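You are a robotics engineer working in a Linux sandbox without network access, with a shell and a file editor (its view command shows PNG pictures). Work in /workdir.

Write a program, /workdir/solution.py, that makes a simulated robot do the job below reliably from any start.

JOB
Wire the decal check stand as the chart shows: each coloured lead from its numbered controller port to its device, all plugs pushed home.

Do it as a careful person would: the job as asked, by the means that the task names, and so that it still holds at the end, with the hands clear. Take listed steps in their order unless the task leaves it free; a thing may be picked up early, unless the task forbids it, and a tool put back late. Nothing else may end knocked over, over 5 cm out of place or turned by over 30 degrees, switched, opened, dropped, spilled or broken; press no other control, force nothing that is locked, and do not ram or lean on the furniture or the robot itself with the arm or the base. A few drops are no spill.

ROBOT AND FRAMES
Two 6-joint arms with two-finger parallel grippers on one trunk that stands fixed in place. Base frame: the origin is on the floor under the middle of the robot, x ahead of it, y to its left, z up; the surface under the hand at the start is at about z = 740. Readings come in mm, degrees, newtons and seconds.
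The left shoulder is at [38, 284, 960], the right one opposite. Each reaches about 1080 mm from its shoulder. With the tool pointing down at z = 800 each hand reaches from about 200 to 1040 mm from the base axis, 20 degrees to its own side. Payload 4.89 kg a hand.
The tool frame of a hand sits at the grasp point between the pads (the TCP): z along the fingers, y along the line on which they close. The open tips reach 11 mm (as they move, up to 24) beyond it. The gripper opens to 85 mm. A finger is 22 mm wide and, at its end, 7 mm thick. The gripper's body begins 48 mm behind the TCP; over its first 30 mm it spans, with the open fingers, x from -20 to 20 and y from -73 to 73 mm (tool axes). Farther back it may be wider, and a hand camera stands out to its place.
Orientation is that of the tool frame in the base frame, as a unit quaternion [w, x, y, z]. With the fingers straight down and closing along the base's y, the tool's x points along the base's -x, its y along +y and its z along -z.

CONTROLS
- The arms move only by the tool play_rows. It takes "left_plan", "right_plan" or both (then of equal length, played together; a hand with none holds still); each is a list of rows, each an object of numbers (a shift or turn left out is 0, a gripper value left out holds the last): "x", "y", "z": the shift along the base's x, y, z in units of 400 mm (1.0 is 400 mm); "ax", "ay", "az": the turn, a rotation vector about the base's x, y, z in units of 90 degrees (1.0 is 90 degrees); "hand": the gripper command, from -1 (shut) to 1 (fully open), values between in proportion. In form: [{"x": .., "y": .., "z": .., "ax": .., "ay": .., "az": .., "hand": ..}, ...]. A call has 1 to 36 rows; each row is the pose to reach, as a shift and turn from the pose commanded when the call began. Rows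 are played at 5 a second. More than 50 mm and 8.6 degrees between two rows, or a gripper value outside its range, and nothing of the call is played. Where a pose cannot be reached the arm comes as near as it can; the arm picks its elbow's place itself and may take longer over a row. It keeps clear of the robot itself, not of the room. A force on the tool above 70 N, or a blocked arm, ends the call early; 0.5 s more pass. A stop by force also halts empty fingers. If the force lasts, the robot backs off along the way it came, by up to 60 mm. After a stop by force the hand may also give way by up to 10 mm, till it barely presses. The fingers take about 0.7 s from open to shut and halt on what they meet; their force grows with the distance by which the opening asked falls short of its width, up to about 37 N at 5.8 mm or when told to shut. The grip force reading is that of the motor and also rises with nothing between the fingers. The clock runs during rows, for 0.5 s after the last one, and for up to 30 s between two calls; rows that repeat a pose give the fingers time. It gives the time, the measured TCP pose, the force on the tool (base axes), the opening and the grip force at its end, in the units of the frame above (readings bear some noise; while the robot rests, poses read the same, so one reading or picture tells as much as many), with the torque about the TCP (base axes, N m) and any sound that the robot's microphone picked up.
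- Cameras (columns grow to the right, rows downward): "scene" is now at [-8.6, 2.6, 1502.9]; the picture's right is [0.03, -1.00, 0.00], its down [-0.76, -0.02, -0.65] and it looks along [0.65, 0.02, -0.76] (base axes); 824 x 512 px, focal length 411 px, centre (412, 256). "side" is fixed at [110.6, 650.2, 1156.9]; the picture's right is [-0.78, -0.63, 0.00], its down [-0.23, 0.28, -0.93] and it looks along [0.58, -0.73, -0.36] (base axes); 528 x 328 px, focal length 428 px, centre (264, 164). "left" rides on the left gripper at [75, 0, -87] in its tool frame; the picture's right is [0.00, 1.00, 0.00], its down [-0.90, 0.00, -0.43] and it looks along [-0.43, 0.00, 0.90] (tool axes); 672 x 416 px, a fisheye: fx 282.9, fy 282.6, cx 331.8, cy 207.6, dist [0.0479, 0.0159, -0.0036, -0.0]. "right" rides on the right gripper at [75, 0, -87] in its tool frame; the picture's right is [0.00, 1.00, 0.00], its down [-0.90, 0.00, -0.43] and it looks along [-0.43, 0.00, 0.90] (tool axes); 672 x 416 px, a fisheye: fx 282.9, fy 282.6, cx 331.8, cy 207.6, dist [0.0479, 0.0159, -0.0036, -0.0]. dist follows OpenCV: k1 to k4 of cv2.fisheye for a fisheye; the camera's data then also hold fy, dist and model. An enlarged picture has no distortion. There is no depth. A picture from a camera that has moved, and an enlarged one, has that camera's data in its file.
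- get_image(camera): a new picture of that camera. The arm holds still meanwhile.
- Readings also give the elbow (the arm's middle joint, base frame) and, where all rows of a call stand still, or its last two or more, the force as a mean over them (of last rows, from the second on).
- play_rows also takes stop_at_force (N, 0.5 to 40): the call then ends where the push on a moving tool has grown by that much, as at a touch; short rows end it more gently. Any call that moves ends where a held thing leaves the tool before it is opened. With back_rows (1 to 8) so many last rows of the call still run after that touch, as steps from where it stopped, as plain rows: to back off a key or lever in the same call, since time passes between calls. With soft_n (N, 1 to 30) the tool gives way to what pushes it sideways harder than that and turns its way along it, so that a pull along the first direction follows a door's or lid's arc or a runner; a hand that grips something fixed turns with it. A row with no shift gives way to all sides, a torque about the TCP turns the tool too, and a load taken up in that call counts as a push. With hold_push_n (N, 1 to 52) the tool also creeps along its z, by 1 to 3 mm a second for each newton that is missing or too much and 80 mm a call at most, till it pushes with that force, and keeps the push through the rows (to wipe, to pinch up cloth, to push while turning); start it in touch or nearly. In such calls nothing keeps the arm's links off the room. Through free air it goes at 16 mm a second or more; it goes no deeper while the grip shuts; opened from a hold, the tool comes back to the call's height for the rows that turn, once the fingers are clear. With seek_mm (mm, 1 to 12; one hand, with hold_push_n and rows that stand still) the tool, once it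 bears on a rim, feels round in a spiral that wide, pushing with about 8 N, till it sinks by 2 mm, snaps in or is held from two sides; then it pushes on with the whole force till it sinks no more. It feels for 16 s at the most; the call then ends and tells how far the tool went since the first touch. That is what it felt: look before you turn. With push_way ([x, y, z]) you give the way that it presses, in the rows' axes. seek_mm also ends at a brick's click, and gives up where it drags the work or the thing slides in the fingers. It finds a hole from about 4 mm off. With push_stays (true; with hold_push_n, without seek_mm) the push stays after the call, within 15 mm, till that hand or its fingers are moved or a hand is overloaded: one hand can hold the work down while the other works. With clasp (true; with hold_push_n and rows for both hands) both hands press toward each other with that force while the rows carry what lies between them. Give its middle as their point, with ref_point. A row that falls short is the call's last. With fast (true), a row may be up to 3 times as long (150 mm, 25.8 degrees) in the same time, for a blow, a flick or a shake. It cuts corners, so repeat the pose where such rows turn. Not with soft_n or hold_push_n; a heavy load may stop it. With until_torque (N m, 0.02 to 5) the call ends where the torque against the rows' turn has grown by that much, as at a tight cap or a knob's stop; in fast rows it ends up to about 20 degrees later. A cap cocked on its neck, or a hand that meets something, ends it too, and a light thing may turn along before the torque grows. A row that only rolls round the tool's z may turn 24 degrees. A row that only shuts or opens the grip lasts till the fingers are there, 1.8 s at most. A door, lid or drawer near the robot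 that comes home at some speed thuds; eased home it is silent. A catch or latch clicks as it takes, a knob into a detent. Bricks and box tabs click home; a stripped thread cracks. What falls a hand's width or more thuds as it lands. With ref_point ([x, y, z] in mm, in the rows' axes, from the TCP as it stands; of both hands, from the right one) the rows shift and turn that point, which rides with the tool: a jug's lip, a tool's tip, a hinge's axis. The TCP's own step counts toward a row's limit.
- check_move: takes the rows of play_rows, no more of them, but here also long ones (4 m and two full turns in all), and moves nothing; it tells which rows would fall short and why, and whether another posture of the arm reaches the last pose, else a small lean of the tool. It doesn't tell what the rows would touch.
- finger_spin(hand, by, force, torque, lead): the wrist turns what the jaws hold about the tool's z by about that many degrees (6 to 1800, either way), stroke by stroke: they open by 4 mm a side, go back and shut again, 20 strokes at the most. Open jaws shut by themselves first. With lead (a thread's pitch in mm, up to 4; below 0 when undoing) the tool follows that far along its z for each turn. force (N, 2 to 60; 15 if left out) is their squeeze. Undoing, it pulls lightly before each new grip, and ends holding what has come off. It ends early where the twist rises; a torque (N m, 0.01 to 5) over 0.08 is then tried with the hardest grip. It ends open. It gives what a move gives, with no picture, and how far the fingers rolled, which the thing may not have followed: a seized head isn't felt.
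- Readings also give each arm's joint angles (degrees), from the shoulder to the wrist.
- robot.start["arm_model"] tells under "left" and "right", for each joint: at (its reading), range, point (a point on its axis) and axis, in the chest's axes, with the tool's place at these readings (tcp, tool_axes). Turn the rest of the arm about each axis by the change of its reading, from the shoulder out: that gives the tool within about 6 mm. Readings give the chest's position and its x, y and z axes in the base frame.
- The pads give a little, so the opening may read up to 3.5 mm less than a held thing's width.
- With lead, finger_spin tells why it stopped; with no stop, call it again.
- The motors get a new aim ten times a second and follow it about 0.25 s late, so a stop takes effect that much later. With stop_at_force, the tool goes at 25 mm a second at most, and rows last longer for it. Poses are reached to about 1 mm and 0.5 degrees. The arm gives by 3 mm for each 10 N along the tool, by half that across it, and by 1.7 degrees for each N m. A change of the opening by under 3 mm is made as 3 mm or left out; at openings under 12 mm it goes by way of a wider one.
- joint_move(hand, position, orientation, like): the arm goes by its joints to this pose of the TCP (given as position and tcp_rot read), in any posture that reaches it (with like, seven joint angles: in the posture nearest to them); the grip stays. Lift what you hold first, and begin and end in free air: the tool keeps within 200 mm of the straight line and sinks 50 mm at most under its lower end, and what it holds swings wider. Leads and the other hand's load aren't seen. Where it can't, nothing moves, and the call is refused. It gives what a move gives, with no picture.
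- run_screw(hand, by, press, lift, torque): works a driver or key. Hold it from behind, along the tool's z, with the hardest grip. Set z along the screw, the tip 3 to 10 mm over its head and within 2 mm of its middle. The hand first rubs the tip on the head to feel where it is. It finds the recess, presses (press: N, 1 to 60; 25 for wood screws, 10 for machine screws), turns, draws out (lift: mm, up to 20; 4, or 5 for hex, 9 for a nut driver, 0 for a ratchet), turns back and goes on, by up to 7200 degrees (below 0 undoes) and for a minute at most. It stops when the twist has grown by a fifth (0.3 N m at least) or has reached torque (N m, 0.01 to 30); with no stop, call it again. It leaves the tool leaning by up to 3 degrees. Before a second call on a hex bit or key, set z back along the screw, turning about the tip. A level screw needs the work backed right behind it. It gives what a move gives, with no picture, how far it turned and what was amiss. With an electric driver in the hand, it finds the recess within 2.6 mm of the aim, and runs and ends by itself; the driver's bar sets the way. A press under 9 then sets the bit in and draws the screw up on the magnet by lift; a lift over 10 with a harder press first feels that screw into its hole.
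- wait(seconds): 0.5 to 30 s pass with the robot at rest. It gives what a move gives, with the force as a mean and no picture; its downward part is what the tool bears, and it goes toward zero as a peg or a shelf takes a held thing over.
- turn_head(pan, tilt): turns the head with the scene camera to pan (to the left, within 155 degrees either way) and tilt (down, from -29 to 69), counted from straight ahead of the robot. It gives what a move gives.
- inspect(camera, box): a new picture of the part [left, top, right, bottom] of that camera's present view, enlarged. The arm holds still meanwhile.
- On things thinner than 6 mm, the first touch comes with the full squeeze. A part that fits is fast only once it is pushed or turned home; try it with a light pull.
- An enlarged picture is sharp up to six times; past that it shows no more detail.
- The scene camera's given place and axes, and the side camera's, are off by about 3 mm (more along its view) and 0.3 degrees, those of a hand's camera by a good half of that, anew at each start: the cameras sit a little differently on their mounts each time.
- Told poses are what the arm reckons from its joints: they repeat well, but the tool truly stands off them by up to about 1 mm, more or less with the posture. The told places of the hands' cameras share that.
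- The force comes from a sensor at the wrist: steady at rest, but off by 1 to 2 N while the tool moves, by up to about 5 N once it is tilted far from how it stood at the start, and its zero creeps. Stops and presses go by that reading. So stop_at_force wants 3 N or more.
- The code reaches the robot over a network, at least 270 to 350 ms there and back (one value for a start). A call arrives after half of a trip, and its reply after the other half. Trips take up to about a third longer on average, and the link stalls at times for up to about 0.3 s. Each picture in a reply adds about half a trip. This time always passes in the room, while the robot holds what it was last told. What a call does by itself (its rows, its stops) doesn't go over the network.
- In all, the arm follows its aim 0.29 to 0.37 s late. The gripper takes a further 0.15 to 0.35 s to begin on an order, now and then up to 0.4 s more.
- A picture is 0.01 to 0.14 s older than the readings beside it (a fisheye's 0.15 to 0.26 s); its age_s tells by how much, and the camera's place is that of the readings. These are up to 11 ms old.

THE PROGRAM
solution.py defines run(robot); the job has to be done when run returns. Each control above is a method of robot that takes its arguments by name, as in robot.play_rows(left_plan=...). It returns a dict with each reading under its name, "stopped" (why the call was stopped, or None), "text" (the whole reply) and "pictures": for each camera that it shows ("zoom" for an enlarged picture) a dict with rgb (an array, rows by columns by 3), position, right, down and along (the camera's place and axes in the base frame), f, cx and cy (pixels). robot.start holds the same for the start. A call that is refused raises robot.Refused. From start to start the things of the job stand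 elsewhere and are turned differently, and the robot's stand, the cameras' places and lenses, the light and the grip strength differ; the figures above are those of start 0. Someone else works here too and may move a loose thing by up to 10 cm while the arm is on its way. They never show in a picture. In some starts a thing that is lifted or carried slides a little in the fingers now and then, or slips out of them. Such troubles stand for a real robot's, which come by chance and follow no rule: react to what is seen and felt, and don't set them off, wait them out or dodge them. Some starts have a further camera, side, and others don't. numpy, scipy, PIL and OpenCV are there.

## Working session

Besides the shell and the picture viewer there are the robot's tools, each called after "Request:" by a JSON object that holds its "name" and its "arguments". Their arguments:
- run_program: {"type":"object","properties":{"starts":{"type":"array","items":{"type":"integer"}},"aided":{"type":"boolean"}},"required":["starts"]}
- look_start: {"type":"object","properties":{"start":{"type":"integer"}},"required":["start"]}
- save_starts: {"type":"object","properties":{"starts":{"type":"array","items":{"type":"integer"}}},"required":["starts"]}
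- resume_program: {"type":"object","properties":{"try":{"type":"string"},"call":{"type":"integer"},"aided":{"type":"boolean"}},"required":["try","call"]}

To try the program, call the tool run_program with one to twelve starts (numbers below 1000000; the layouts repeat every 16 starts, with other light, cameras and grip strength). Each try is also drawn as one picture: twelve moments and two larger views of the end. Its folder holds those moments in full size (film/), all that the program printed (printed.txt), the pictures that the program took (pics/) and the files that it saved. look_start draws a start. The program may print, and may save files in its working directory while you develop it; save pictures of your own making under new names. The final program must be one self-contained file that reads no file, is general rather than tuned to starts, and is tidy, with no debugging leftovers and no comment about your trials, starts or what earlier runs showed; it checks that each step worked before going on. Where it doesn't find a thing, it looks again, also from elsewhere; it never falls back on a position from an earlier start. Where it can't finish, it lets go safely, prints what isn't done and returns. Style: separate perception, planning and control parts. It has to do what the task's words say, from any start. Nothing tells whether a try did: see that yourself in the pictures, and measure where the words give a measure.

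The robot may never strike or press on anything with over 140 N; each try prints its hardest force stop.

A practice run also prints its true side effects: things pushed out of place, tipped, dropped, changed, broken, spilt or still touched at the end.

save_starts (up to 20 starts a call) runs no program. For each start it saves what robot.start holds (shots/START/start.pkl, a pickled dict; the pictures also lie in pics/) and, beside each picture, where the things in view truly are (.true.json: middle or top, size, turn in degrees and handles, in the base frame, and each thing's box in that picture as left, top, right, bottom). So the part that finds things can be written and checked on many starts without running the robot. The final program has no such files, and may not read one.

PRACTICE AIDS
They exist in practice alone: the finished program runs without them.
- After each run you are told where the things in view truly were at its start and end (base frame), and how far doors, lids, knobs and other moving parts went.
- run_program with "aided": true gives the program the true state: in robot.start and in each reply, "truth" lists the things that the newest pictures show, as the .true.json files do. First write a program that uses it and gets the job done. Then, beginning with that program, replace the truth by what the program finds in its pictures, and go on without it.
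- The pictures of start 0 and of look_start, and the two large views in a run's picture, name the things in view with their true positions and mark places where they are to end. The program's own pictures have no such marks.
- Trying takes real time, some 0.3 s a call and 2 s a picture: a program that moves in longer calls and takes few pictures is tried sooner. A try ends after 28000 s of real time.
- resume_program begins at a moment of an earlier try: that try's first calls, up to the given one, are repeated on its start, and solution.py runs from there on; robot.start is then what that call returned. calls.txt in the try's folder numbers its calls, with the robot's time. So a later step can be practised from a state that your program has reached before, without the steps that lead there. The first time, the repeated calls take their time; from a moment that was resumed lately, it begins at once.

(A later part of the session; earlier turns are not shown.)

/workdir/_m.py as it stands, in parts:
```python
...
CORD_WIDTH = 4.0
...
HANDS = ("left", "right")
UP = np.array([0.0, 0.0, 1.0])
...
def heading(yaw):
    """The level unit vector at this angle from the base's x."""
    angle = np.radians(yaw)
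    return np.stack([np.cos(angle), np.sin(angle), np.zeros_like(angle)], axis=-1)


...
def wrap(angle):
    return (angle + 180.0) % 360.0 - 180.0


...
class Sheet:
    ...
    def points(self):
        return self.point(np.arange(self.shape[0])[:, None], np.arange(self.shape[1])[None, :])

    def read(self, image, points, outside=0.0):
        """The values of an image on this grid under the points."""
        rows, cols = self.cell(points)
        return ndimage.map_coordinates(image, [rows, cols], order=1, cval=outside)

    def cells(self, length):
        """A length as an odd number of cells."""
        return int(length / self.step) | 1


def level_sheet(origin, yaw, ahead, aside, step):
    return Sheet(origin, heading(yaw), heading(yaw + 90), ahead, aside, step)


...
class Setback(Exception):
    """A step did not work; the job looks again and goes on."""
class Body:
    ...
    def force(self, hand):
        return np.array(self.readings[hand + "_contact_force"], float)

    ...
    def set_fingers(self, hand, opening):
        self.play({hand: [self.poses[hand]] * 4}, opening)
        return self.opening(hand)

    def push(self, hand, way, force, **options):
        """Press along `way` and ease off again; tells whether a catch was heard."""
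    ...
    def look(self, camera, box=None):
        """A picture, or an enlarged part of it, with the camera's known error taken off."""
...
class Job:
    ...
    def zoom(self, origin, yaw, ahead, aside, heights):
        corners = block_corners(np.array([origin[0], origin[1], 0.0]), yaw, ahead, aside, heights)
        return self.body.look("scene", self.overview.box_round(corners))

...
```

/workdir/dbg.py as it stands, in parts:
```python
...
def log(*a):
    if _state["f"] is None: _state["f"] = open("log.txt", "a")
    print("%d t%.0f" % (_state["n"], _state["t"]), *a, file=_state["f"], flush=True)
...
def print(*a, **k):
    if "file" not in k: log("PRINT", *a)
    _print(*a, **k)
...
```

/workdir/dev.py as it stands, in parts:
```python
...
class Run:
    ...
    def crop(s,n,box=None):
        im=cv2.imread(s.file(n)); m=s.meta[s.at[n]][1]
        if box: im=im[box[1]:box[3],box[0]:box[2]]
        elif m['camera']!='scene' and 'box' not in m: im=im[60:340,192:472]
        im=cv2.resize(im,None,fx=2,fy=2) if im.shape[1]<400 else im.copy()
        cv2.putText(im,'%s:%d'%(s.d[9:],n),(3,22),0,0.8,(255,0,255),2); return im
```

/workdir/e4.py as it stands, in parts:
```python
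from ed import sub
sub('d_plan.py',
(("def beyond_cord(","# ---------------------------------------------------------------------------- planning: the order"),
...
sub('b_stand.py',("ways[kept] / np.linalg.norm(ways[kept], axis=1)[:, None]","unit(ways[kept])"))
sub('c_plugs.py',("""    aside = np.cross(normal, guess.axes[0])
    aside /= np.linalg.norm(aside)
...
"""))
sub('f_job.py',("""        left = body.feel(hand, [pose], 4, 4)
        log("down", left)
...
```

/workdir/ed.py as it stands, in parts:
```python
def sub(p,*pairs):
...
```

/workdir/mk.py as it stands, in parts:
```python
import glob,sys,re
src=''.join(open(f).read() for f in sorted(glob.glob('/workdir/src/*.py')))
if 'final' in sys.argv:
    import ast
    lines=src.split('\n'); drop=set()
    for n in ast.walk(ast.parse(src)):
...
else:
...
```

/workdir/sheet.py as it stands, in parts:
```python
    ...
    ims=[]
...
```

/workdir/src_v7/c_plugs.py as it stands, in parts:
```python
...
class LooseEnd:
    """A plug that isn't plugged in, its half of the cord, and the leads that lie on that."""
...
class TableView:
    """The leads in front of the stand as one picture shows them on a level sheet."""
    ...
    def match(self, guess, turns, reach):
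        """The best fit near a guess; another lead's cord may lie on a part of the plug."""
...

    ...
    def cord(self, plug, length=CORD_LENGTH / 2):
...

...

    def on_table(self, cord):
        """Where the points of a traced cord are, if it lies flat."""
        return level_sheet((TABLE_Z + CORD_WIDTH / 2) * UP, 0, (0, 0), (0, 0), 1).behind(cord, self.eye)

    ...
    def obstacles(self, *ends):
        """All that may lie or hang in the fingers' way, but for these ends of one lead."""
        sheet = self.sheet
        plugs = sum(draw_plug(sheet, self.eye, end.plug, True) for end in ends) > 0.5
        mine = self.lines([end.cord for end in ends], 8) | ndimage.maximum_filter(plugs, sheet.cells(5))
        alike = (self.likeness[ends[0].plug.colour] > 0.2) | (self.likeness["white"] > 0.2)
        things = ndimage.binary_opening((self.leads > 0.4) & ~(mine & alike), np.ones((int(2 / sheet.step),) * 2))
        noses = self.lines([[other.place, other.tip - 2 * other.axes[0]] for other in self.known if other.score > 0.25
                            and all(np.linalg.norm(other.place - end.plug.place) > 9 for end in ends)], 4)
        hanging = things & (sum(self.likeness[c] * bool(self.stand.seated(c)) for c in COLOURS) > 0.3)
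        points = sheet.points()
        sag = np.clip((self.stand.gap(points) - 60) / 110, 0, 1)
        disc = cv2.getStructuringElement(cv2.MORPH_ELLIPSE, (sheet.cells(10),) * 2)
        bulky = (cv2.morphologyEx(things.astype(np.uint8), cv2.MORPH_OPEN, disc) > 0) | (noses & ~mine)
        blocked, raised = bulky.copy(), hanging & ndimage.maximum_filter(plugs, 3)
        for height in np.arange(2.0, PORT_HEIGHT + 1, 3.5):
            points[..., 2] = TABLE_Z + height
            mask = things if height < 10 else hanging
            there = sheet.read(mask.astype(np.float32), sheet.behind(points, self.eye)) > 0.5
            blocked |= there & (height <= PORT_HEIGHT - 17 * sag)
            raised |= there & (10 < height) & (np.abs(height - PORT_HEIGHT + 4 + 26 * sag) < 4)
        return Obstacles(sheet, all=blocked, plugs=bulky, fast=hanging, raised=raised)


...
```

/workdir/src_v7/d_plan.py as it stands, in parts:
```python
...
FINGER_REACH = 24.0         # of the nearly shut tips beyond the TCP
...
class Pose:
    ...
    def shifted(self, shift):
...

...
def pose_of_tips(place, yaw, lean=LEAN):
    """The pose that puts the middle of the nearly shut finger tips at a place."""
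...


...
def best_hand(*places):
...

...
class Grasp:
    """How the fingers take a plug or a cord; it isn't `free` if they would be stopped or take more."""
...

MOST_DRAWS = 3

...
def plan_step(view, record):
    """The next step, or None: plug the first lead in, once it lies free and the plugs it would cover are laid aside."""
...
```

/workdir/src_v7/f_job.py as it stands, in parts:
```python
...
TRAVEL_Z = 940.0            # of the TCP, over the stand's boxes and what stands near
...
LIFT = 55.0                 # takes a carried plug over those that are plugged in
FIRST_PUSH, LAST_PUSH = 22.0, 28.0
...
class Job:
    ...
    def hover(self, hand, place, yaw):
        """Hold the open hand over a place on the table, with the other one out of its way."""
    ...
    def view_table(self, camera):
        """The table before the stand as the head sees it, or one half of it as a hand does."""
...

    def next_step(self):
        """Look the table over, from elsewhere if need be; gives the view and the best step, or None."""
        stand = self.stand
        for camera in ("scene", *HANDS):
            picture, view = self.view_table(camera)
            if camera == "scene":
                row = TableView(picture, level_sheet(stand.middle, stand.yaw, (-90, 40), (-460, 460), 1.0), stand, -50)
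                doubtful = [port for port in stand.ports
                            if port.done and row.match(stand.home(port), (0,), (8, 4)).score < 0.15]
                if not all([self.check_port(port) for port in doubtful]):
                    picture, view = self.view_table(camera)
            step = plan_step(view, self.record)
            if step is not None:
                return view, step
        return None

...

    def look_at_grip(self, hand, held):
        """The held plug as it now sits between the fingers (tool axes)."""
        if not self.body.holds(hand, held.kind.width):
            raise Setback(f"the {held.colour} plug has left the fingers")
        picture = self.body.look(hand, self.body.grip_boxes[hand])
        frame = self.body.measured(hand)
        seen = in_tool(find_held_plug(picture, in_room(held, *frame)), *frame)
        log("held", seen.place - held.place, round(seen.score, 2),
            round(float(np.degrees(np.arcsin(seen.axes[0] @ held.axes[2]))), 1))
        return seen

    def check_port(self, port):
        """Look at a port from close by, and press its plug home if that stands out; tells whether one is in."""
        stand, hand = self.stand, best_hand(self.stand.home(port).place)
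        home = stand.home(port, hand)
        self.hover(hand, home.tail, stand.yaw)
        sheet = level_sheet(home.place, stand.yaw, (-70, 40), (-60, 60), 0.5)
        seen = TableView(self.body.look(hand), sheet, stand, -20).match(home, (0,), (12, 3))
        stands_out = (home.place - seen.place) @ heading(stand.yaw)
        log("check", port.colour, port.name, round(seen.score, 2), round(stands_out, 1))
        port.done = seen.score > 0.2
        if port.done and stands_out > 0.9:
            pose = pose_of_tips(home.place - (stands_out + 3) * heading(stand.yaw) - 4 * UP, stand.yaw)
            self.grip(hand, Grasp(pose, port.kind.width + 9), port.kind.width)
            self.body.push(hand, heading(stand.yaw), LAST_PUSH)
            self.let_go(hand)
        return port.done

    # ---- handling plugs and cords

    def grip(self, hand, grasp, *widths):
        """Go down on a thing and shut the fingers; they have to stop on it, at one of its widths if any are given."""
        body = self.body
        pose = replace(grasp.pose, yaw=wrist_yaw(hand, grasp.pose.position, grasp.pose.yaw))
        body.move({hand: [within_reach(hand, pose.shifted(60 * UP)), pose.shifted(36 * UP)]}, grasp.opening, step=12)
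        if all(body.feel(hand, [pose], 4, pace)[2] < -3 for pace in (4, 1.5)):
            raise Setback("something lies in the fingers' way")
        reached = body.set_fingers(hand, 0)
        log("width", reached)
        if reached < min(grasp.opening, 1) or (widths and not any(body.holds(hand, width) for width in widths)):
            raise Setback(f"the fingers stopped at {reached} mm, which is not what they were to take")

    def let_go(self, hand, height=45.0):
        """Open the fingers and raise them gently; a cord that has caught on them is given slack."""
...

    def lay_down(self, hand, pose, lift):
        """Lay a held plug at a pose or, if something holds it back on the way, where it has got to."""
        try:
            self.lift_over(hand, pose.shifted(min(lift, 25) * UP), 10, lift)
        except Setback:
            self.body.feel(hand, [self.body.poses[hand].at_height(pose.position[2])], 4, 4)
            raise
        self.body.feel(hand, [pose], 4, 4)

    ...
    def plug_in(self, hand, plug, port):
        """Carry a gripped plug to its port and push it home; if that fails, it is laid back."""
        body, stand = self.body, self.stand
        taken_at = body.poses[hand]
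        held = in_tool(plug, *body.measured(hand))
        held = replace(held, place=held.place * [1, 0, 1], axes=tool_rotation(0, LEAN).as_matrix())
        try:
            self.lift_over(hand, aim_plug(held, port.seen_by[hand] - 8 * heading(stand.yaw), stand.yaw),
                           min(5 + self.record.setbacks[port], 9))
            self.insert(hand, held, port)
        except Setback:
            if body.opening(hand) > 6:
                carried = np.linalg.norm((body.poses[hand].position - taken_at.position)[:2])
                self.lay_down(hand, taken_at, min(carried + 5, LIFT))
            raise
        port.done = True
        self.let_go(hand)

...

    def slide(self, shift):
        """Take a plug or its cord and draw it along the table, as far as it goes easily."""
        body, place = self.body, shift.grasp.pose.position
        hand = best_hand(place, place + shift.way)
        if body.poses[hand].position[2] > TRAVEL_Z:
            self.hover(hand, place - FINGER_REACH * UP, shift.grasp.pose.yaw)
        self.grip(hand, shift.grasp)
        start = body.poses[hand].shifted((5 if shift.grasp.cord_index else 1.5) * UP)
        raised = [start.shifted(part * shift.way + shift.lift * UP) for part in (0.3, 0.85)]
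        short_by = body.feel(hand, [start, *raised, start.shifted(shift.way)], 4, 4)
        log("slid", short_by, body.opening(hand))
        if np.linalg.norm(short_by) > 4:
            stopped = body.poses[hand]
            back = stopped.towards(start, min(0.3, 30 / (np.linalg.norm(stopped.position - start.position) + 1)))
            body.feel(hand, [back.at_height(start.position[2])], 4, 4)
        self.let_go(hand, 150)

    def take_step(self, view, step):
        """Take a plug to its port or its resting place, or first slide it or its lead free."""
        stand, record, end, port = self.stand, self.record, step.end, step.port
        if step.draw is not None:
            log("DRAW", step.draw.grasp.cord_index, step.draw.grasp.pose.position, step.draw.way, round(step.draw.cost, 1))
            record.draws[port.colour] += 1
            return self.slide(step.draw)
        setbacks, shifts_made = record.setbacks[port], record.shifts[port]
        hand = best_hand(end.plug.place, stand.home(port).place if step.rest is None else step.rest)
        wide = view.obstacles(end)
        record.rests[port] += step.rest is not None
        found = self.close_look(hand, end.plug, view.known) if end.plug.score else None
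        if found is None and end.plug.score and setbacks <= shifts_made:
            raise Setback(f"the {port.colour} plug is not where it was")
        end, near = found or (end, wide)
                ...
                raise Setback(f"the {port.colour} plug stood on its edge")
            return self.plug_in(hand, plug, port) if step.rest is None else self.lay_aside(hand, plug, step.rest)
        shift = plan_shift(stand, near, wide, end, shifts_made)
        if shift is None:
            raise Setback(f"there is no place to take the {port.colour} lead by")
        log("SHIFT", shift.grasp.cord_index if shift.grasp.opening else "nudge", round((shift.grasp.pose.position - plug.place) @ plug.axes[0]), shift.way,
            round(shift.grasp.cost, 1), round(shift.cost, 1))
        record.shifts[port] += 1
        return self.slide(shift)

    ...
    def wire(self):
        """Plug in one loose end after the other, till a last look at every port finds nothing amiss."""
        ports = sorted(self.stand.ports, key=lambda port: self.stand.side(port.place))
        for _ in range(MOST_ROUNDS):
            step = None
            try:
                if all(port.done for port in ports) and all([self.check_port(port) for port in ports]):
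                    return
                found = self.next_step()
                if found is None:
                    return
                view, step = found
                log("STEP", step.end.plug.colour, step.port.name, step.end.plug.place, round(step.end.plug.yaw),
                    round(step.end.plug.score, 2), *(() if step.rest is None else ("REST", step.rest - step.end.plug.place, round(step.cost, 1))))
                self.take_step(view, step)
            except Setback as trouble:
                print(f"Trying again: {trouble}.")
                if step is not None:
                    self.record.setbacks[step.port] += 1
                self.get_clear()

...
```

View /workdir/v/a.png

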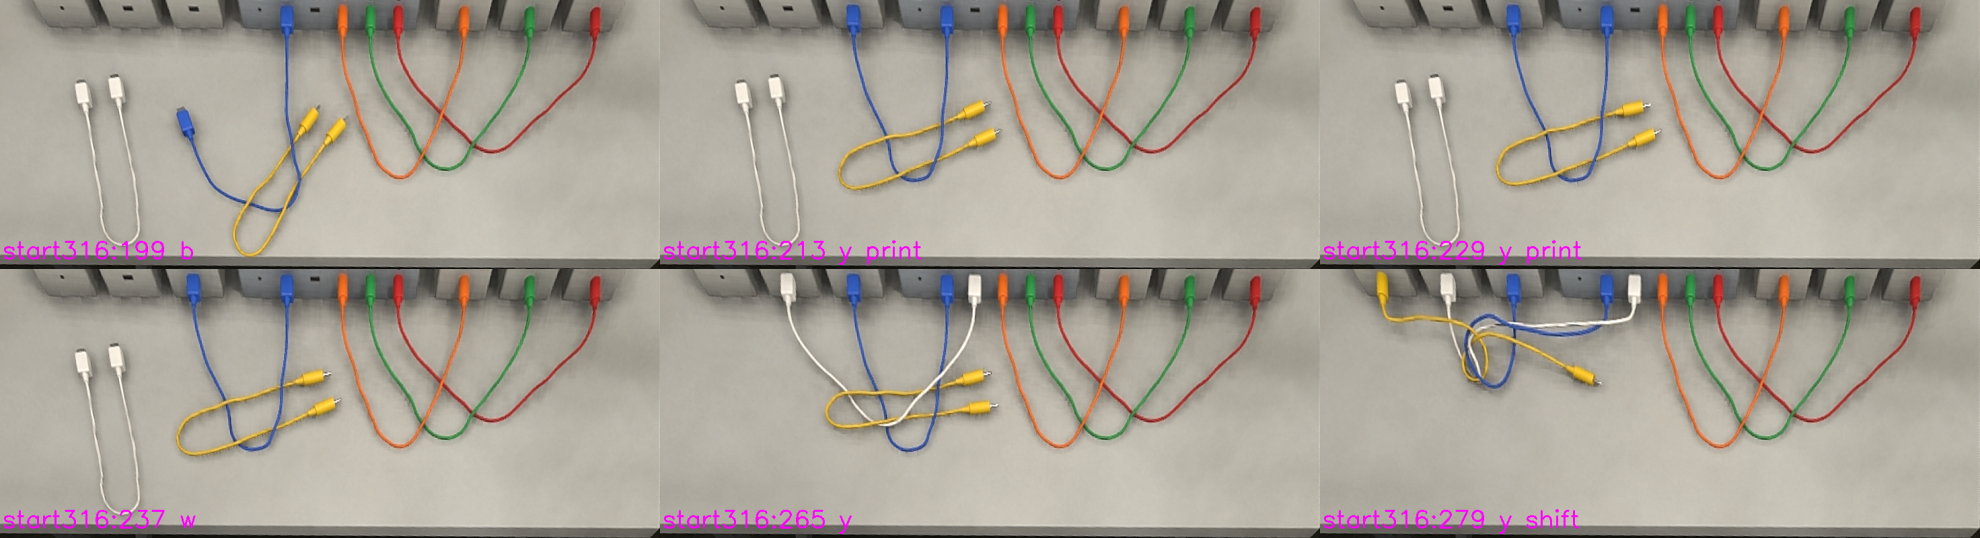

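```bash
cd /workdir; python3 - <<'E'
from ed import sub
sub('c_plugs.py',('''    def on_table(self, cord):''','''    def beside(self, colour, place, yaw):
        """How far to the left of a place a cord passes that runs along `yaw`; 0 if none is seen."""
        strip, offsets = level_sheet(place, yaw, (-8, 8), (-16, 16), 0.5), np.linspace(-16, 16, 65)
        profile = ndimage.gaussian_filter1d(self.sheet.read(self.likeness[colour], strip.points()).mean(0), 3)
        return offsets[np.argmax(profile * (1 - (offsets / 30) ** 2))] if profile.max() > 0.3 else 0.0

    def on_table(self, cord):'''))
sub('d_plan.py',('MOST_DRAWS = 3','MOST_DRAWS = 4'))
sub('f_job.py',(('    def next_step(self):','    def look_at_grip'),'''    def view_below(self, hand, place, yaw, least_gap=-6.0):
        """What lies round a place, as a hand sees it from right above."""
        self.hover(hand, place, yaw)
        return TableView(self.body.look(hand), level_sheet(place, yaw, (-135, 70), (-85, 85), 0.5), self.stand, least_gap)

    def next_step(self):
        """Look the table over, from elsewhere if need be; gives the view and the best step, if there is one."""
        stand = self.stand
        for camera in ("scene", *HANDS):
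            picture, view = self.view_table(camera)
            if camera == "scene":
                row = TableView(picture, level_sheet(stand.middle, stand.yaw, (-90, 40), (-460, 460), 1.0), stand, -50)
                doubtful = [port for port in stand.ports
                            if port.done and row.match(stand.home(port), (0,), (8, 4)).score < 0.15]
                if not all([self.check_port(port) for port in doubtful]):
                    picture, view = self.view_table(camera)
            step = plan_step(view, self.record)
            if step is not None or all(port.done for port in stand.ports):
                break
        return view, step

    def close_look(self, hand, plug, others):
        """Find a plug again from right above it; gives its end and the obstacles round it, or None."""
        for _ in range(3):
            view = self.view_below(hand, plug.place, plug.yaw)
            plugs = [p for p in view.plugs(plug.colour, plug.kind) if p.score > 0.25]
            if not plugs:
                break
            seen = min(plugs, key=lambda p: np.linalg.norm(p.place - plug.place) - 40 * p.score)
            log("close", seen.place - plug.place, round(wrap(seen.yaw - plug.yaw)), round(seen.score, 2))
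            if np.linalg.norm(seen.place - plug.place) < 15 and abs(wrap(seen.yaw - plug.yaw)) < 20:
                end, view.known = LooseEnd(seen, view.cord(seen, 100)), others
                return end, view.obstacles(end)
            plug = seen
        return None

'''),
(('    def check_port(self, port):','    # ---- handling plugs'),'''    def check_port(self, port):
        """Look at a port from close by, and press its plug home if that sits badly; tells whether one is in."""
        stand, hand = self.stand, best_hand(self.stand.home(port).place)
        home, way = stand.home(port, hand), heading(stand.yaw)
        for pressed in (False, True):
            self.hover(hand, home.tail, stand.yaw)
            sheet = level_sheet(home.place, stand.yaw, (-70, 40), (-60, 60), 0.5)
            seen = TableView(self.body.look(hand), sheet, stand, -20).match(home, range(-6, 7), (12, 4))
            stands_out, askew = (home.place - seen.place) @ way, abs(wrap(seen.yaw - stand.yaw))
            log("check", port.colour, port.name, round(seen.score, 2), round(stands_out, 1), round(askew))
            port.done = seen.score > 0.2
            if pressed or not port.done or stands_out < 0.9 and askew < 3.5:
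                return port.done
            pose = pose_of_tips(home.place - (stands_out + 3) * way - 4 * UP, stand.yaw)
            self.grip(hand, Grasp(pose, port.kind.width + 9), port.kind.width)
            self.body.push(hand, way, LAST_PUSH)
            self.let_go(hand)

'''),
('''    def slide(self, shift):
        """Take a plug or its cord and draw it along the table, as far as it goes easily."""
        body, place = self.body, shift.grasp.pose.position
        hand = best_hand(place, place + shift.way)
        if body.poses[hand].position[2] > TRAVEL_Z:
            self.hover(hand, place - FINGER_REACH * UP, shift.grasp.pose.yaw)
        self.grip(hand, shift.grasp)
        start = body.poses[hand].shifted((5 if shift.grasp.cord_index else 1.5) * UP)
''','''    def slide(self, shift, colour):
        """Take a plug or its cord and draw it along the table, as far as it goes easily."""
        body, grasp = self.body, shift.grasp
        place, yaw = grasp.pose.position - FINGER_REACH * UP, grasp.pose.yaw
        hand = best_hand(place, place + shift.way)
        if grasp.cord_index:
            offset = self.view_below(hand, place + CORD_WIDTH / 2 * UP, yaw).beside(colour, place, yaw)
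            log("beside", offset)
            grasp = replace(grasp, pose=grasp.pose.shifted(offset * heading(yaw + 90)))
        elif body.poses[hand].position[2] > TRAVEL_Z:
            self.hover(hand, place, yaw)
        self.grip(hand, grasp)
        start = body.poses[hand].shifted((5 if grasp.cord_index else 1.5) * UP)
'''),
('self.slide(step.draw)','self.slide(step.draw, port.colour)'),('return self.slide(shift)','return self.slide(shift, port.colour)'),
('''                if all(port.done for port in ports) and all([self.check_port(port) for port in ports]):
                    return
                found = self.next_step()
                if found is None:
                    return
                view, step = found
''','''                if all(port.done for port in ports):
                    for port in ports:
                        self.check_port(port)
                view, step = self.next_step()
                if step is None:
                    return
'''),
('''    def view_below(self, hand, place, yaw, least_gap=-6.0):''','''    def view_below(self, hand, place, yaw):'''),
('(-85, 85), 0.5), self.stand, least_gap)','(-85, 85), 0.5), self.stand)'))
E
grep -n "calls\|inspect" runs/028_start316/calls.txt | awk '$1+0>195 && $1+0<215'; python3 mkres.py 028_start316 12 0,2,6,7; python3 mk.py /tmp/res.py
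```

```text
199:199 613.6 s inspect
206:206 637.0 s inspect
209:209 650.1 s inspect
213:213 660.0 s inspect
[(0, 'controller port 1', 'yellow'), (1, 'controller port 2', 'blue'), (2, 'controller port 3', 'white'), (3, 'controller port 4', 'orange'), (4, 'controller port 5', 'green'), (5, 'controller port 6', 'red'), (6, 'device 1 from the left', 'yellow'), (7, 'device 2 from the left', 'white'), (8, 'device 3 from the left', 'blue'), (9, 'device 4 from the left', 'orange'), (10, 'device 5 from the left', 'green'), (11, 'device 6 from the left', 'red')] {'left': [267, 149, 400, 322], 'right': [264, 148, 399, 322]}
```

Request:
{"name": "resume_program", "arguments": {"try": "028_start316", "call": 212}}

```text
start 316: the program ran to its end; ended at 1119 s after 148 calls; force stops 0; side effects: none; picture: runs/029_start316/film.png
truly, at the start (base frame, mm): yellow lead middle [562.0, 140.0, 744.0]; yellow plug middle [698.0, 122.0, 747.0], turned -101.0 degrees; yellow plug middle [678.0, 89.0, 747.0], turned -100.0 degrees; white lead middle [554.0, 349.0, 743.0]; white plug middle [677.0, 395.0, 747.0], turned -81.0 degrees; white plug middle [685.0, 346.0, 747.0], turned -81.0 degrees; blue lead middle [542.0, 170.0, 744.0]; blue plug middle [637.0, 243.0, 747.0], turned -71.0 degrees; blue plug middle [674.0, 216.0, 747.0], turned -64.0 degrees; orange lead middle [458.0, -221.0, 740.0]; orange plug middle [587.0, -215.0, 747.0], turned -99.0 degrees; orange plug middle [584.0, -263.0, 747.0], turned -98.0 degrees; green lead middle [586.0, -37.0, 743.0]; green plug middle [719.0, -45.0, 747.0], turned -104.0 degrees; green plug middle [707.0, -94.0, 747.0], turned -104.0 degrees; red lead middle [601.0, -222.0, 743.0]
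truly, at the end (base frame, mm): yellow lead middle [665.0, 274.0, 757.0]; yellow plug middle [772.0, 415.0, 770.0], turned -90.0 degrees; yellow plug middle [771.0, 130.0, 770.0], turned -90.0 degrees; white lead middle [661.0, 186.0, 756.0]; white plug middle [769.0, 320.0, 770.0], turned -90.0 degrees; white plug middle [769.0, 50.0, 771.0], turned -91.0 degrees; blue lead middle [644.0, 168.0, 750.0]; blue plug middle [769.0, 225.0, 770.0], turned -90.0 degrees; blue plug middle [767.0, 91.0, 768.0], turned -93.0 degrees; orange lead middle [647.0, -76.0, 755.0]; orange plug middle [769.0, 10.0, 770.0], turned -90.0 degrees; orange plug middle [769.0, -165.0, 770.0], turned -90.0 degrees; green lead middle [654.0, -145.0, 754.0]; green plug middle [771.0, -30.0, 770.0], turned -90.0 degrees; green plug middle [771.0, -260.0, 770.0], turned -90.0 degrees; red lead middle [665.0, -212.0, 754.0]
Trying again: something lies in the fingers' way.
```

```bash
cd /workdir; grep -v "   \. " runs/029_start316/log.txt | grep -v "held\|close\|order" | cut -c1-110; awk '$1>=100' runs/029_start316/log.txt | grep -A28 "check white contr" | cut -c1-150 | head -50
```

```text
2 t0 STEP yellow controller port 1 [619.9  37.6 747. ] -66 0.8
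2 t0 DRAW 40 [606.  230.6 764.8] [-71.  239.1   0. ] 2.2
4 t667 beside -6.5
7 t676 width 2.4
9 t692 slid [0. 0. 0.] 2.4
13 t704 STEP white controller port 3 [690.  347.7 747. ] 3 0.47
15 t709 grasp True 0.0
18 t718 width 18.1
23 t744 push True 0.4 -4
27 t754 STEP yellow device 1 from the left [590.4 223.7 747. ] -18 0.66 REST [ 0. 48.  0.] -10.8
29 t760 grasp False 5.47
29 t760 SHIFT 0 -29 [-31.5  24.6   0. ] 0.2 0.6
32 t769 width 8.1
33 t773 slid [0. 0. 0.] 8.1
37 t785 STEP yellow device 1 from the left [567.  246.5 747. ] -21 0.81 REST [24. 32.  0.] -6.5
39 t790 grasp True 0.0
42 t800 width 13.5
48 t814 STEP yellow controller port 1 [589.7 199.6 747. ] -27 0.64 REST [-24.  40.   0.] -7.0
50 t820 grasp True 1.18
53 t828 PRINT Trying again: something lies in the fingers' way.
57 t841 STEP yellow controller port 1 [589.4 198.8 747. ] -27 0.6 REST [-24.  40.   0.] -6.9
59 t846 grasp True 1.12
62 t856 width 14.0
70 t876 check white controller port 3 0.07 11.7 6
72 t882 STEP white device 2 from the left [712.  393.3 747. ] 51 0.37
74 t886 grasp True 0.0
77 t895 width 18.1
82 t911 push True 0.5 -4
86 t921 STEP white controller port 3 [747.3  59.7 747. ] -30 0.63
88 t927 grasp False 6.52
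88 t927 SHIFT 0 -29 [-39.4   6.9   0. ] 2.7 3.1
92 t938 width 8.4
93 t941 slid [0. 0. 0.] 8.4
97 t955 STEP white controller port 3 [729.4  45.2 747. ] -33 0.76
99 t960 grasp True 0.0
102 t969 width 18.1
107 t990 push True -0.1 -6
111 t1000 STEP yellow device 1 from the left [581.  279.7 747. ] -15 0.83
113 t1005 grasp True 0.1
116 t1014 width 13.5
121 t1035 push True 0.8 -5
125 t1045 STEP yellow controller port 1 [585.5 234.7 747. ] -75 0.8
127 t1050 grasp False 1.0
127 t1050 SHIFT 0 -4 [-6.5 24.1  0. ] 0.0 0.2
130 t1059 width 13.5
131 t1062 slid [0. 0. 0.] 13.5
135 t1075 STEP yellow controller port 1 [579.8 258.7 747. ] -78 0.83
137 t1080 grasp True 0.0
140 t1089 width 13.5
145 t1113 push True 0.4 -7
```

```bash
cd /workdir; grep -n pop runs/029_start316/log.txt | cut -c1-200; awk '$1>=59 && $1<=70 || $1>=102 && $1<=110' runs/029_start316/log.txt | cut -c1-130; python3 - <<'E'
import cv2,glob
from sheet import sheet
f=[p for p in sorted(glob.glob('runs/029_start316/pics/*zoom.png')) if cv2.imread(p).shape[1]==824]
ims=[]
for p in f[-13:-1]:
    im=cv2.imread(p)[120:420,0:500].copy(); cv2.putText(im,p[-12:-9],(3,290),0,1,(255,0,255),2); ims.append(im)
sheet(ims,'v/a.png',490,4)
E
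```

```text
84:63 t860   . 6 ([561.6, 240.8, 784.5], [1.7, -0.6, -1.4], 14.0) heard: pop
59 t846 close [-3.3 -2.6  0. ] 6 0.67
59 t846 grasp True 1.12
60 t850   . 7 ([581.9, 197.7, 803.6], [0.2, 0.3, -0.7], 26.5)
61 t853   . 11 ([581.8, 197.7, 769.0], [0.7, 0.1, 0.7], 26.5)
62 t856   . 4 ([582.0, 196.7, 772.1], [-2.4, -4.0, 9.3], 14.0)
62 t856 width 14.0
63 t860   . 6 ([561.6, 240.8, 784.5], [1.7, -0.6, -1.4], 14.0) heard: pop
64 t862   . 6 ([562.2, 239.8, 774.9], [-0.4, -1.3, 5.3], 14.0) stopped in row 6 (left hand): the force on the tool changed by as m
65 t865   . 4 ([561.5, 240.8, 773.3], [0.1, -0.1, -1.1], 24.0)
66 t868   . 5 ([561.8, 241.2, 818.3], [-0.5, 0.0, -2.2], 24.0)
67 t871   . 13 ([519.3, 560.7, 1117.8], [0.6, -0.6, -1.0], 24.0)
69 t876   . 17 ([742.8, 49.9, 876.2], [0.1, 0.0, -0.7], 85.3)
70 t876 check white controller port 3 0.07 11.7 6
102 t969   . 4 ([725.1, 45.6, 766.0], [0.4, 0.3, -1.1], 18.1)
102 t969 width 18.1
103 t976   . 13 ([750.9, 49.8, 789.0], [0.2, 0.2, -0.9], 18.1)
104 t976 held [ 0.   0.2 -0. ] 0.19 -1.0
105 t978   . 2 ([755.2, 49.4, 788.2], [-0.1, 0.5, -1.3], 18.1)
106 t990   . 10 ([768.1, 49.6, 790.1], [-2.4, 0.1, -2.2], 18.1) the left tool went since the first touch: [8.7, 0.3, 2.7] heard: s
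107 t990 held [ 0.2 -0.  -0. ] 0.19 -1.0
107 t990 push True -0.1 -6
108 t992   . 4 ([768.0, 49.4, 790.0], [-0.6, 0.1, -1.3], 27.5)
109 t996   . 5 ([768.2, 49.5, 834.3], [0.3, 0.1, -1.5], 27.5)
110 t1000   . 18 ([519.8, 559.4, 1119.6], [0.5, -0.2, -1.5], 27.5)
```

View /workdir/v/a.png

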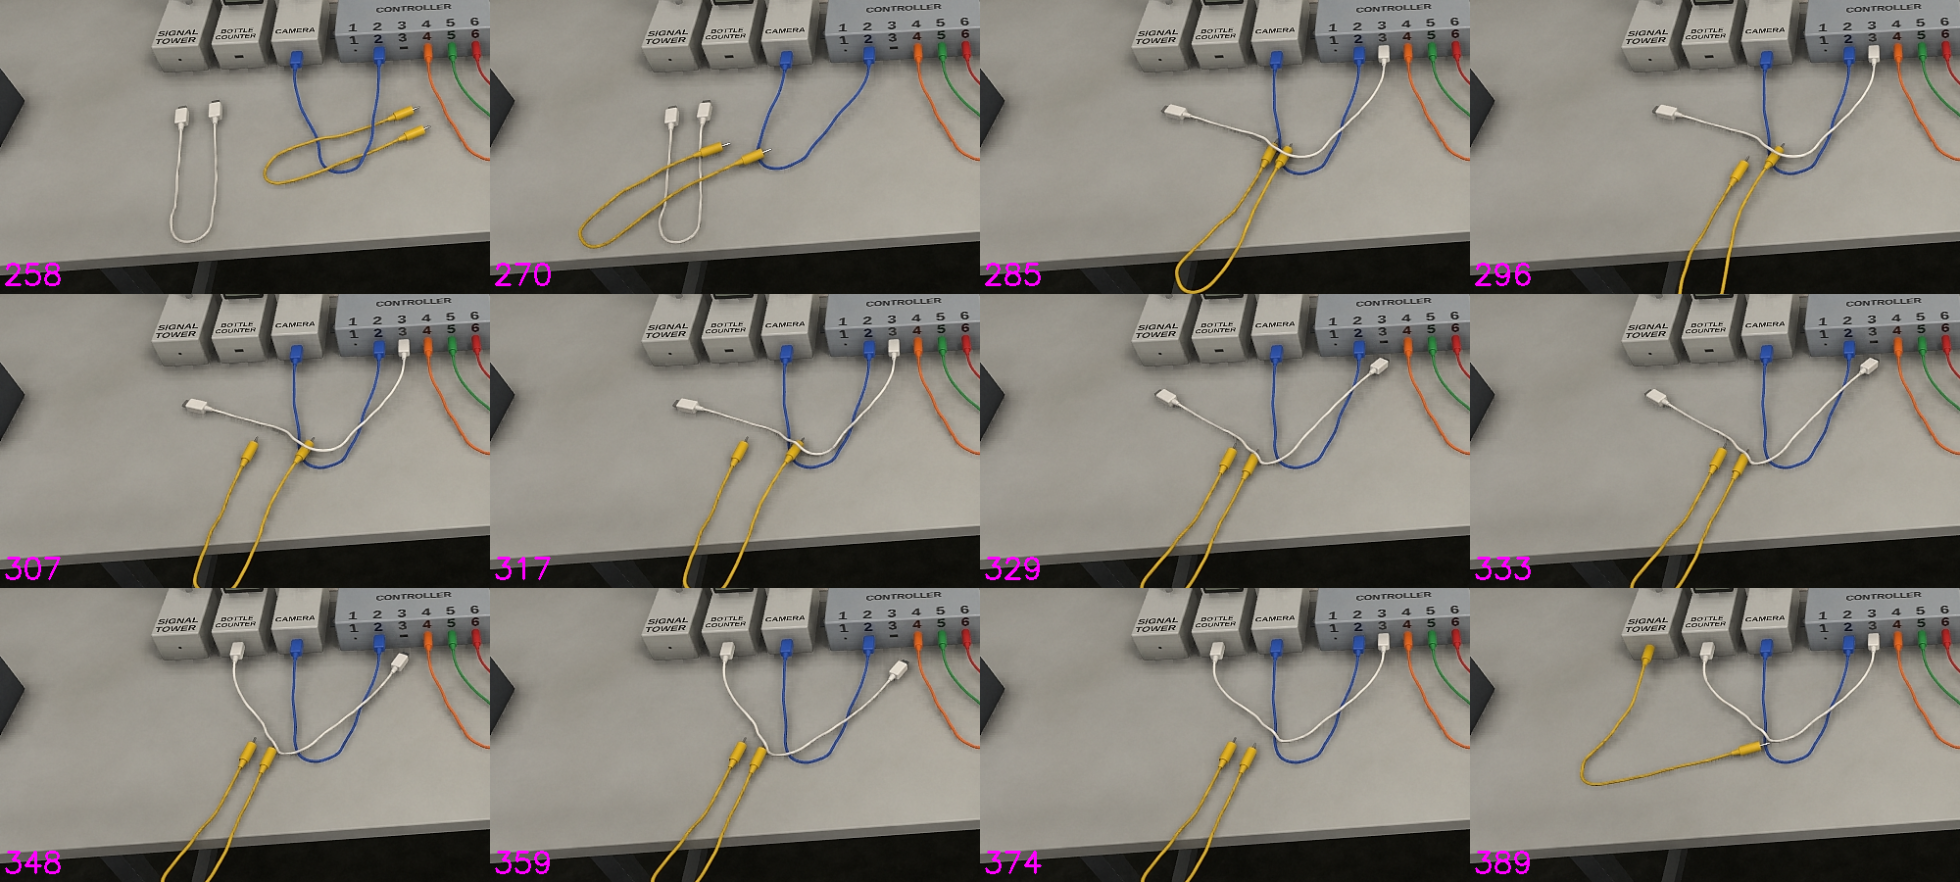

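```bash
cd /workdir; python3 - <<'E'
import glob,re,numpy as np
rows=[]
def F(l):
    m=re.findall(r'\[([^]]*)\]',l); return np.array(m[1].replace(',',' ').split(),float)
for d in sorted(glob.glob('runs/01[3-6]*')+glob.glob('runs/018*')+glob.glob('runs/02[0189]*')):
    try: L=open(d+'/log.txt').read().split('\n')
    except: continue
    kind=''
    for i,l in enumerate(L):
        w=l.split()
        if len(w)>2 and w[2] in('grasp','SHIFT','DRAW','check'): kind=w[2]
        if len(w)>3 and w[2]=='width':
            b=[x for x in L[i-4:i] if '   . ' in x][-2:]
            df=F(b[1])-F(b[0]); j=i+1; ev=[]
            while j<len(L) and ' order ' not in L[j] and ' check ' not in L[j]:
                if 'PRINT Try' in L[j]: ev.append(L[j].split('again:')[1][:30])
                if 'heard: pop' in L[j]: ev.append('POP')
                j+=1
            rows.append((round(float(np.linalg.norm(df)),1),d[5:],w[0],kind,w[3],df.round(1),ev))
rows.sort(key=lambda r:-r[0]); print(len(rows))
for r in rows[:42]: print(*r)
print([ (r[0],r[3]) for r in rows if 'POP' in r[6]])
E
```

```text
1488
10.0 029_start316 62 grasp 14.0 [-3.1 -4.1  8.6] ['POP']
4.8 013_start21 288 SHIFT 0.0 [-1.  -0.6  4.7] [' the fingers stopped at 0.0 mm']
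4.3 013_start20 458 grasp 17.7 [-4.1  0.4 -1.1] [' stopped in row 1 (left hand):']
3.8 020_start221 318 check 17.9 [-0.4 -3.8 -0.3] []
3.4 013_start53 382 SHIFT 14.1 [-3.3 -0.9  0.1] []
3.0 013_start20 586 SHIFT 8.0 [-2.7  1.1 -0.6] []
3.0 020_start212 165 grasp 13.7 [-0.2  1.5  2.6] []
2.8 013_start20 184 grasp 14.1 [ 2.6 -0.5  0.8] []
2.8 013_start20 618 SHIFT 18.1 [-0.7  2.7  0.2] []
2.8 013_start53 360 check 18.1 [-1.7  2.2  0.2] []
2.8 028_start317 324 check 17.9 [ 0.6  2.7 -0.2] []
2.7 013_start20 701 SHIFT 2.5 [-1.4 -0.5 -2.3] ['POP']
2.7 014_start125 413 check 14.0 [-0.6  2.6 -0.5] []
2.7 028_start317 334 check 17.9 [-0.9  2.5  0. ] []
2.6 013_start20 170 grasp 13.7 [-1.1  1.6  1.8] []
2.6 013_start20 603 SHIFT 8.0 [-2.2  1.3 -0.7] []
2.6 014_start125 424 check 14.0 [-0.5  2.6  0. ] []
2.6 014_start125 470 check 17.9 [0.  2.5 0.7] []
2.6 020_start236 288 check 18.0 [0.4 2.6 0.1] []
2.6 021_start271 230 grasp 14.0 [-0.6 -0.4  2.5] [' stopped in row 17 (right hand', 'POP']
2.5 028_start301 325 check 17.9 [-0.3  2.5 -0.1] []
2.4 013_start20 418 check 18.1 [ 0.2  2.4 -0.2] []
2.4 014_start127 248 grasp 14.0 [2.2 0.1 0.9] []
2.3 020_start221 331 check 17.9 [ 0.8  2.2 -0.1] []
2.3 020_start253 373 SHIFT 0.7 [ 1.1  0.9 -1.8] [' the fingers stopped at 0.7 mm']
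2.3 021_start269 218 DRAW 3.5 [-0.2  0.4  2.3] []
2.3 028_start304 307 check 18.0 [-0.9  2.1  0.5] []
2.3 029_start316 92 SHIFT 8.4 [ 0.5  1.7 -1.5] []
2.2 014_start117 305 check 18.0 [-0.1  2.2  0. ] []
2.2 014_start127 282 check 18.0 [-0.7  2.1  0.3] []
2.2 015_start165 202 grasp 19.5 [-1.3  0.2  1.8] [' the fingers stopped at 19.5 m']
2.2 020_start229 292 check 18.0 [-0.8  2.  -0.5] []
2.1 013_start20 42 grasp 14.1 [-0.7  1.1  1.7] []
2.1 014_start125 388 SHIFT 7.3 [-2.  -0.2  0.7] []
2.1 014_start133 129 grasp 18.0 [-0.2 -0.5  2. ] []
2.1 015_start144 257 grasp 14.0 [-0.2  0.4  2.1] [" the yellow plug didn't go int"]
2.1 020_start221 239 SHIFT 3.2 [-1.   0.1  1.8] []
2.1 029_start316 77 grasp 18.1 [-0.3 -0.3  2.1] []
2.0 013_start31 202 grasp 14.0 [-0.7  0.4 -1.8] []
1.9 021_start221 170 grasp 17.9 [-0.5  0.5  1.8] []
1.9 021_start221 270 grasp 13.7 [ 0.6  1.4 -1.2] []
1.8 013_start20 690 SHIFT 2.5 [-1.   0.3 -1.5] []
[(10.0, 'grasp'), (2.7, 'SHIFT'), (2.6, 'grasp'), (1.3, 'grasp'), (1.0, 'grasp'), (0.8, 'grasp'), (0.7, 'grasp'), (0.7, 'grasp'), (0.5, 'grasp'), (0.4, 'grasp'), (0.4, 'grasp'), (0.1, 'grasp')]
```

```bash
cd /workdir; python3 - <<'E'
from ed import sub
sub('c_plugs.py',('''        alike = (self.likeness[ends[0].plug.colour] > 0.2) | (self.likeness["white"] > 0.2)
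        things = ndimage.binary_opening((self.leads > 0.4) & ~(mine & alike), np.ones((int(2 / sheet.step),) * 2))
''','''        speck, white = np.ones((int(2 / sheet.step),) * 2), self.likeness["white"]
        white_lead = ndimage.binary_opening((white > 0.4) & ~mine, speck)
        gleam = (white > 0.2) & ~ndimage.maximum_filter(white_lead, sheet.cells(12))
        own = mine & (gleam | (self.likeness[ends[0].plug.colour] > 0.2))
        things = ndimage.binary_opening((self.leads > 0.4) & ~own, speck)
'''))
sub('f_job.py',('''        reached = body.set_fingers(hand, 0)
        log("width", reached)
''','''        before, reached = body.force(hand), body.set_fingers(hand, 0)
        log("width", reached)
        if np.linalg.norm(body.force(hand) - before) > 5.5:
            raise Setback("the fingers have caught something that holds fast")
'''),
('''    def lay_down(self, hand, pose, lift):''','''    def lay_down(self, hand, pose, lift, force=5):'''),
('''pose.shifted(min(lift, 25) * UP), 10, lift)''','''pose.shifted(min(lift, 25) * UP), force, lift)'''),
('''self.lay_down(hand, taken_at, min(carried + 5, LIFT))''','''self.lay_down(hand, taken_at, min(carried + 5, LIFT), 10)'''))
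E
sed -i 's/i%7==0/i%3==0/; s/glob.glob(.runs\/02\[01\]\*.)/glob.glob("runs\/02[0189]*")/' t17.py; python3 t17.py > /tmp/new.txt; cp src/c_plugs.py /tmp/c_new.py; cp src_v7/c_plugs.py src/; python3 t17.py >/tmp/old.txt; cp /tmp/c_new.py src/c_plugs.py; python3 - <<'E'
o={tuple(l.split()[:2]):l.split() for l in open('/tmp/old.txt')}
n={tuple(l.split()[:2]):l.split() for l in open('/tmp/new.txt')}
print(len(o))
for k in o:
    if o[k][3]!=n[k][3]: print(*o[k][:5],'->',*n[k][3:])
E
```

```text
467
```

```bash
cd /workdir; cp runs/028_start316/stand.pkl runs/029_start316/; python3 t17.py 2>&1 | grep "029_start316\|Error"; python3 - <<'E'
from dev import *
r=Run('029_start316'); print(len(r.files),len(r.meta))
sheet([r.crop(50),r.crop(59)],'v/a.png',560,2)
E
```

```text
029_start316 99 0.0 True 0.0 0 0 58 []
029_start316 113 0.1 True 0.1 0 0 206 []
029_start316 137 0.0 True 0.0 0 0 207 []
029_start316 59 1.12 False 2.17 94 32 199 ['POP']
029_start316 50 1.18 False 4.14 106 29 199 [' something lies in the fingers']
37 37
```

```bash
cd /workdir; cp -r src src_v8; python3 mk.py; awk 'length>120' src/*.py | grep -v "log("
```

```text
                    round(step.end.plug.score, 2), *(() if step.rest is None else ("REST", step.rest - step.end.plug.place, round(step.cost, 1))))
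```

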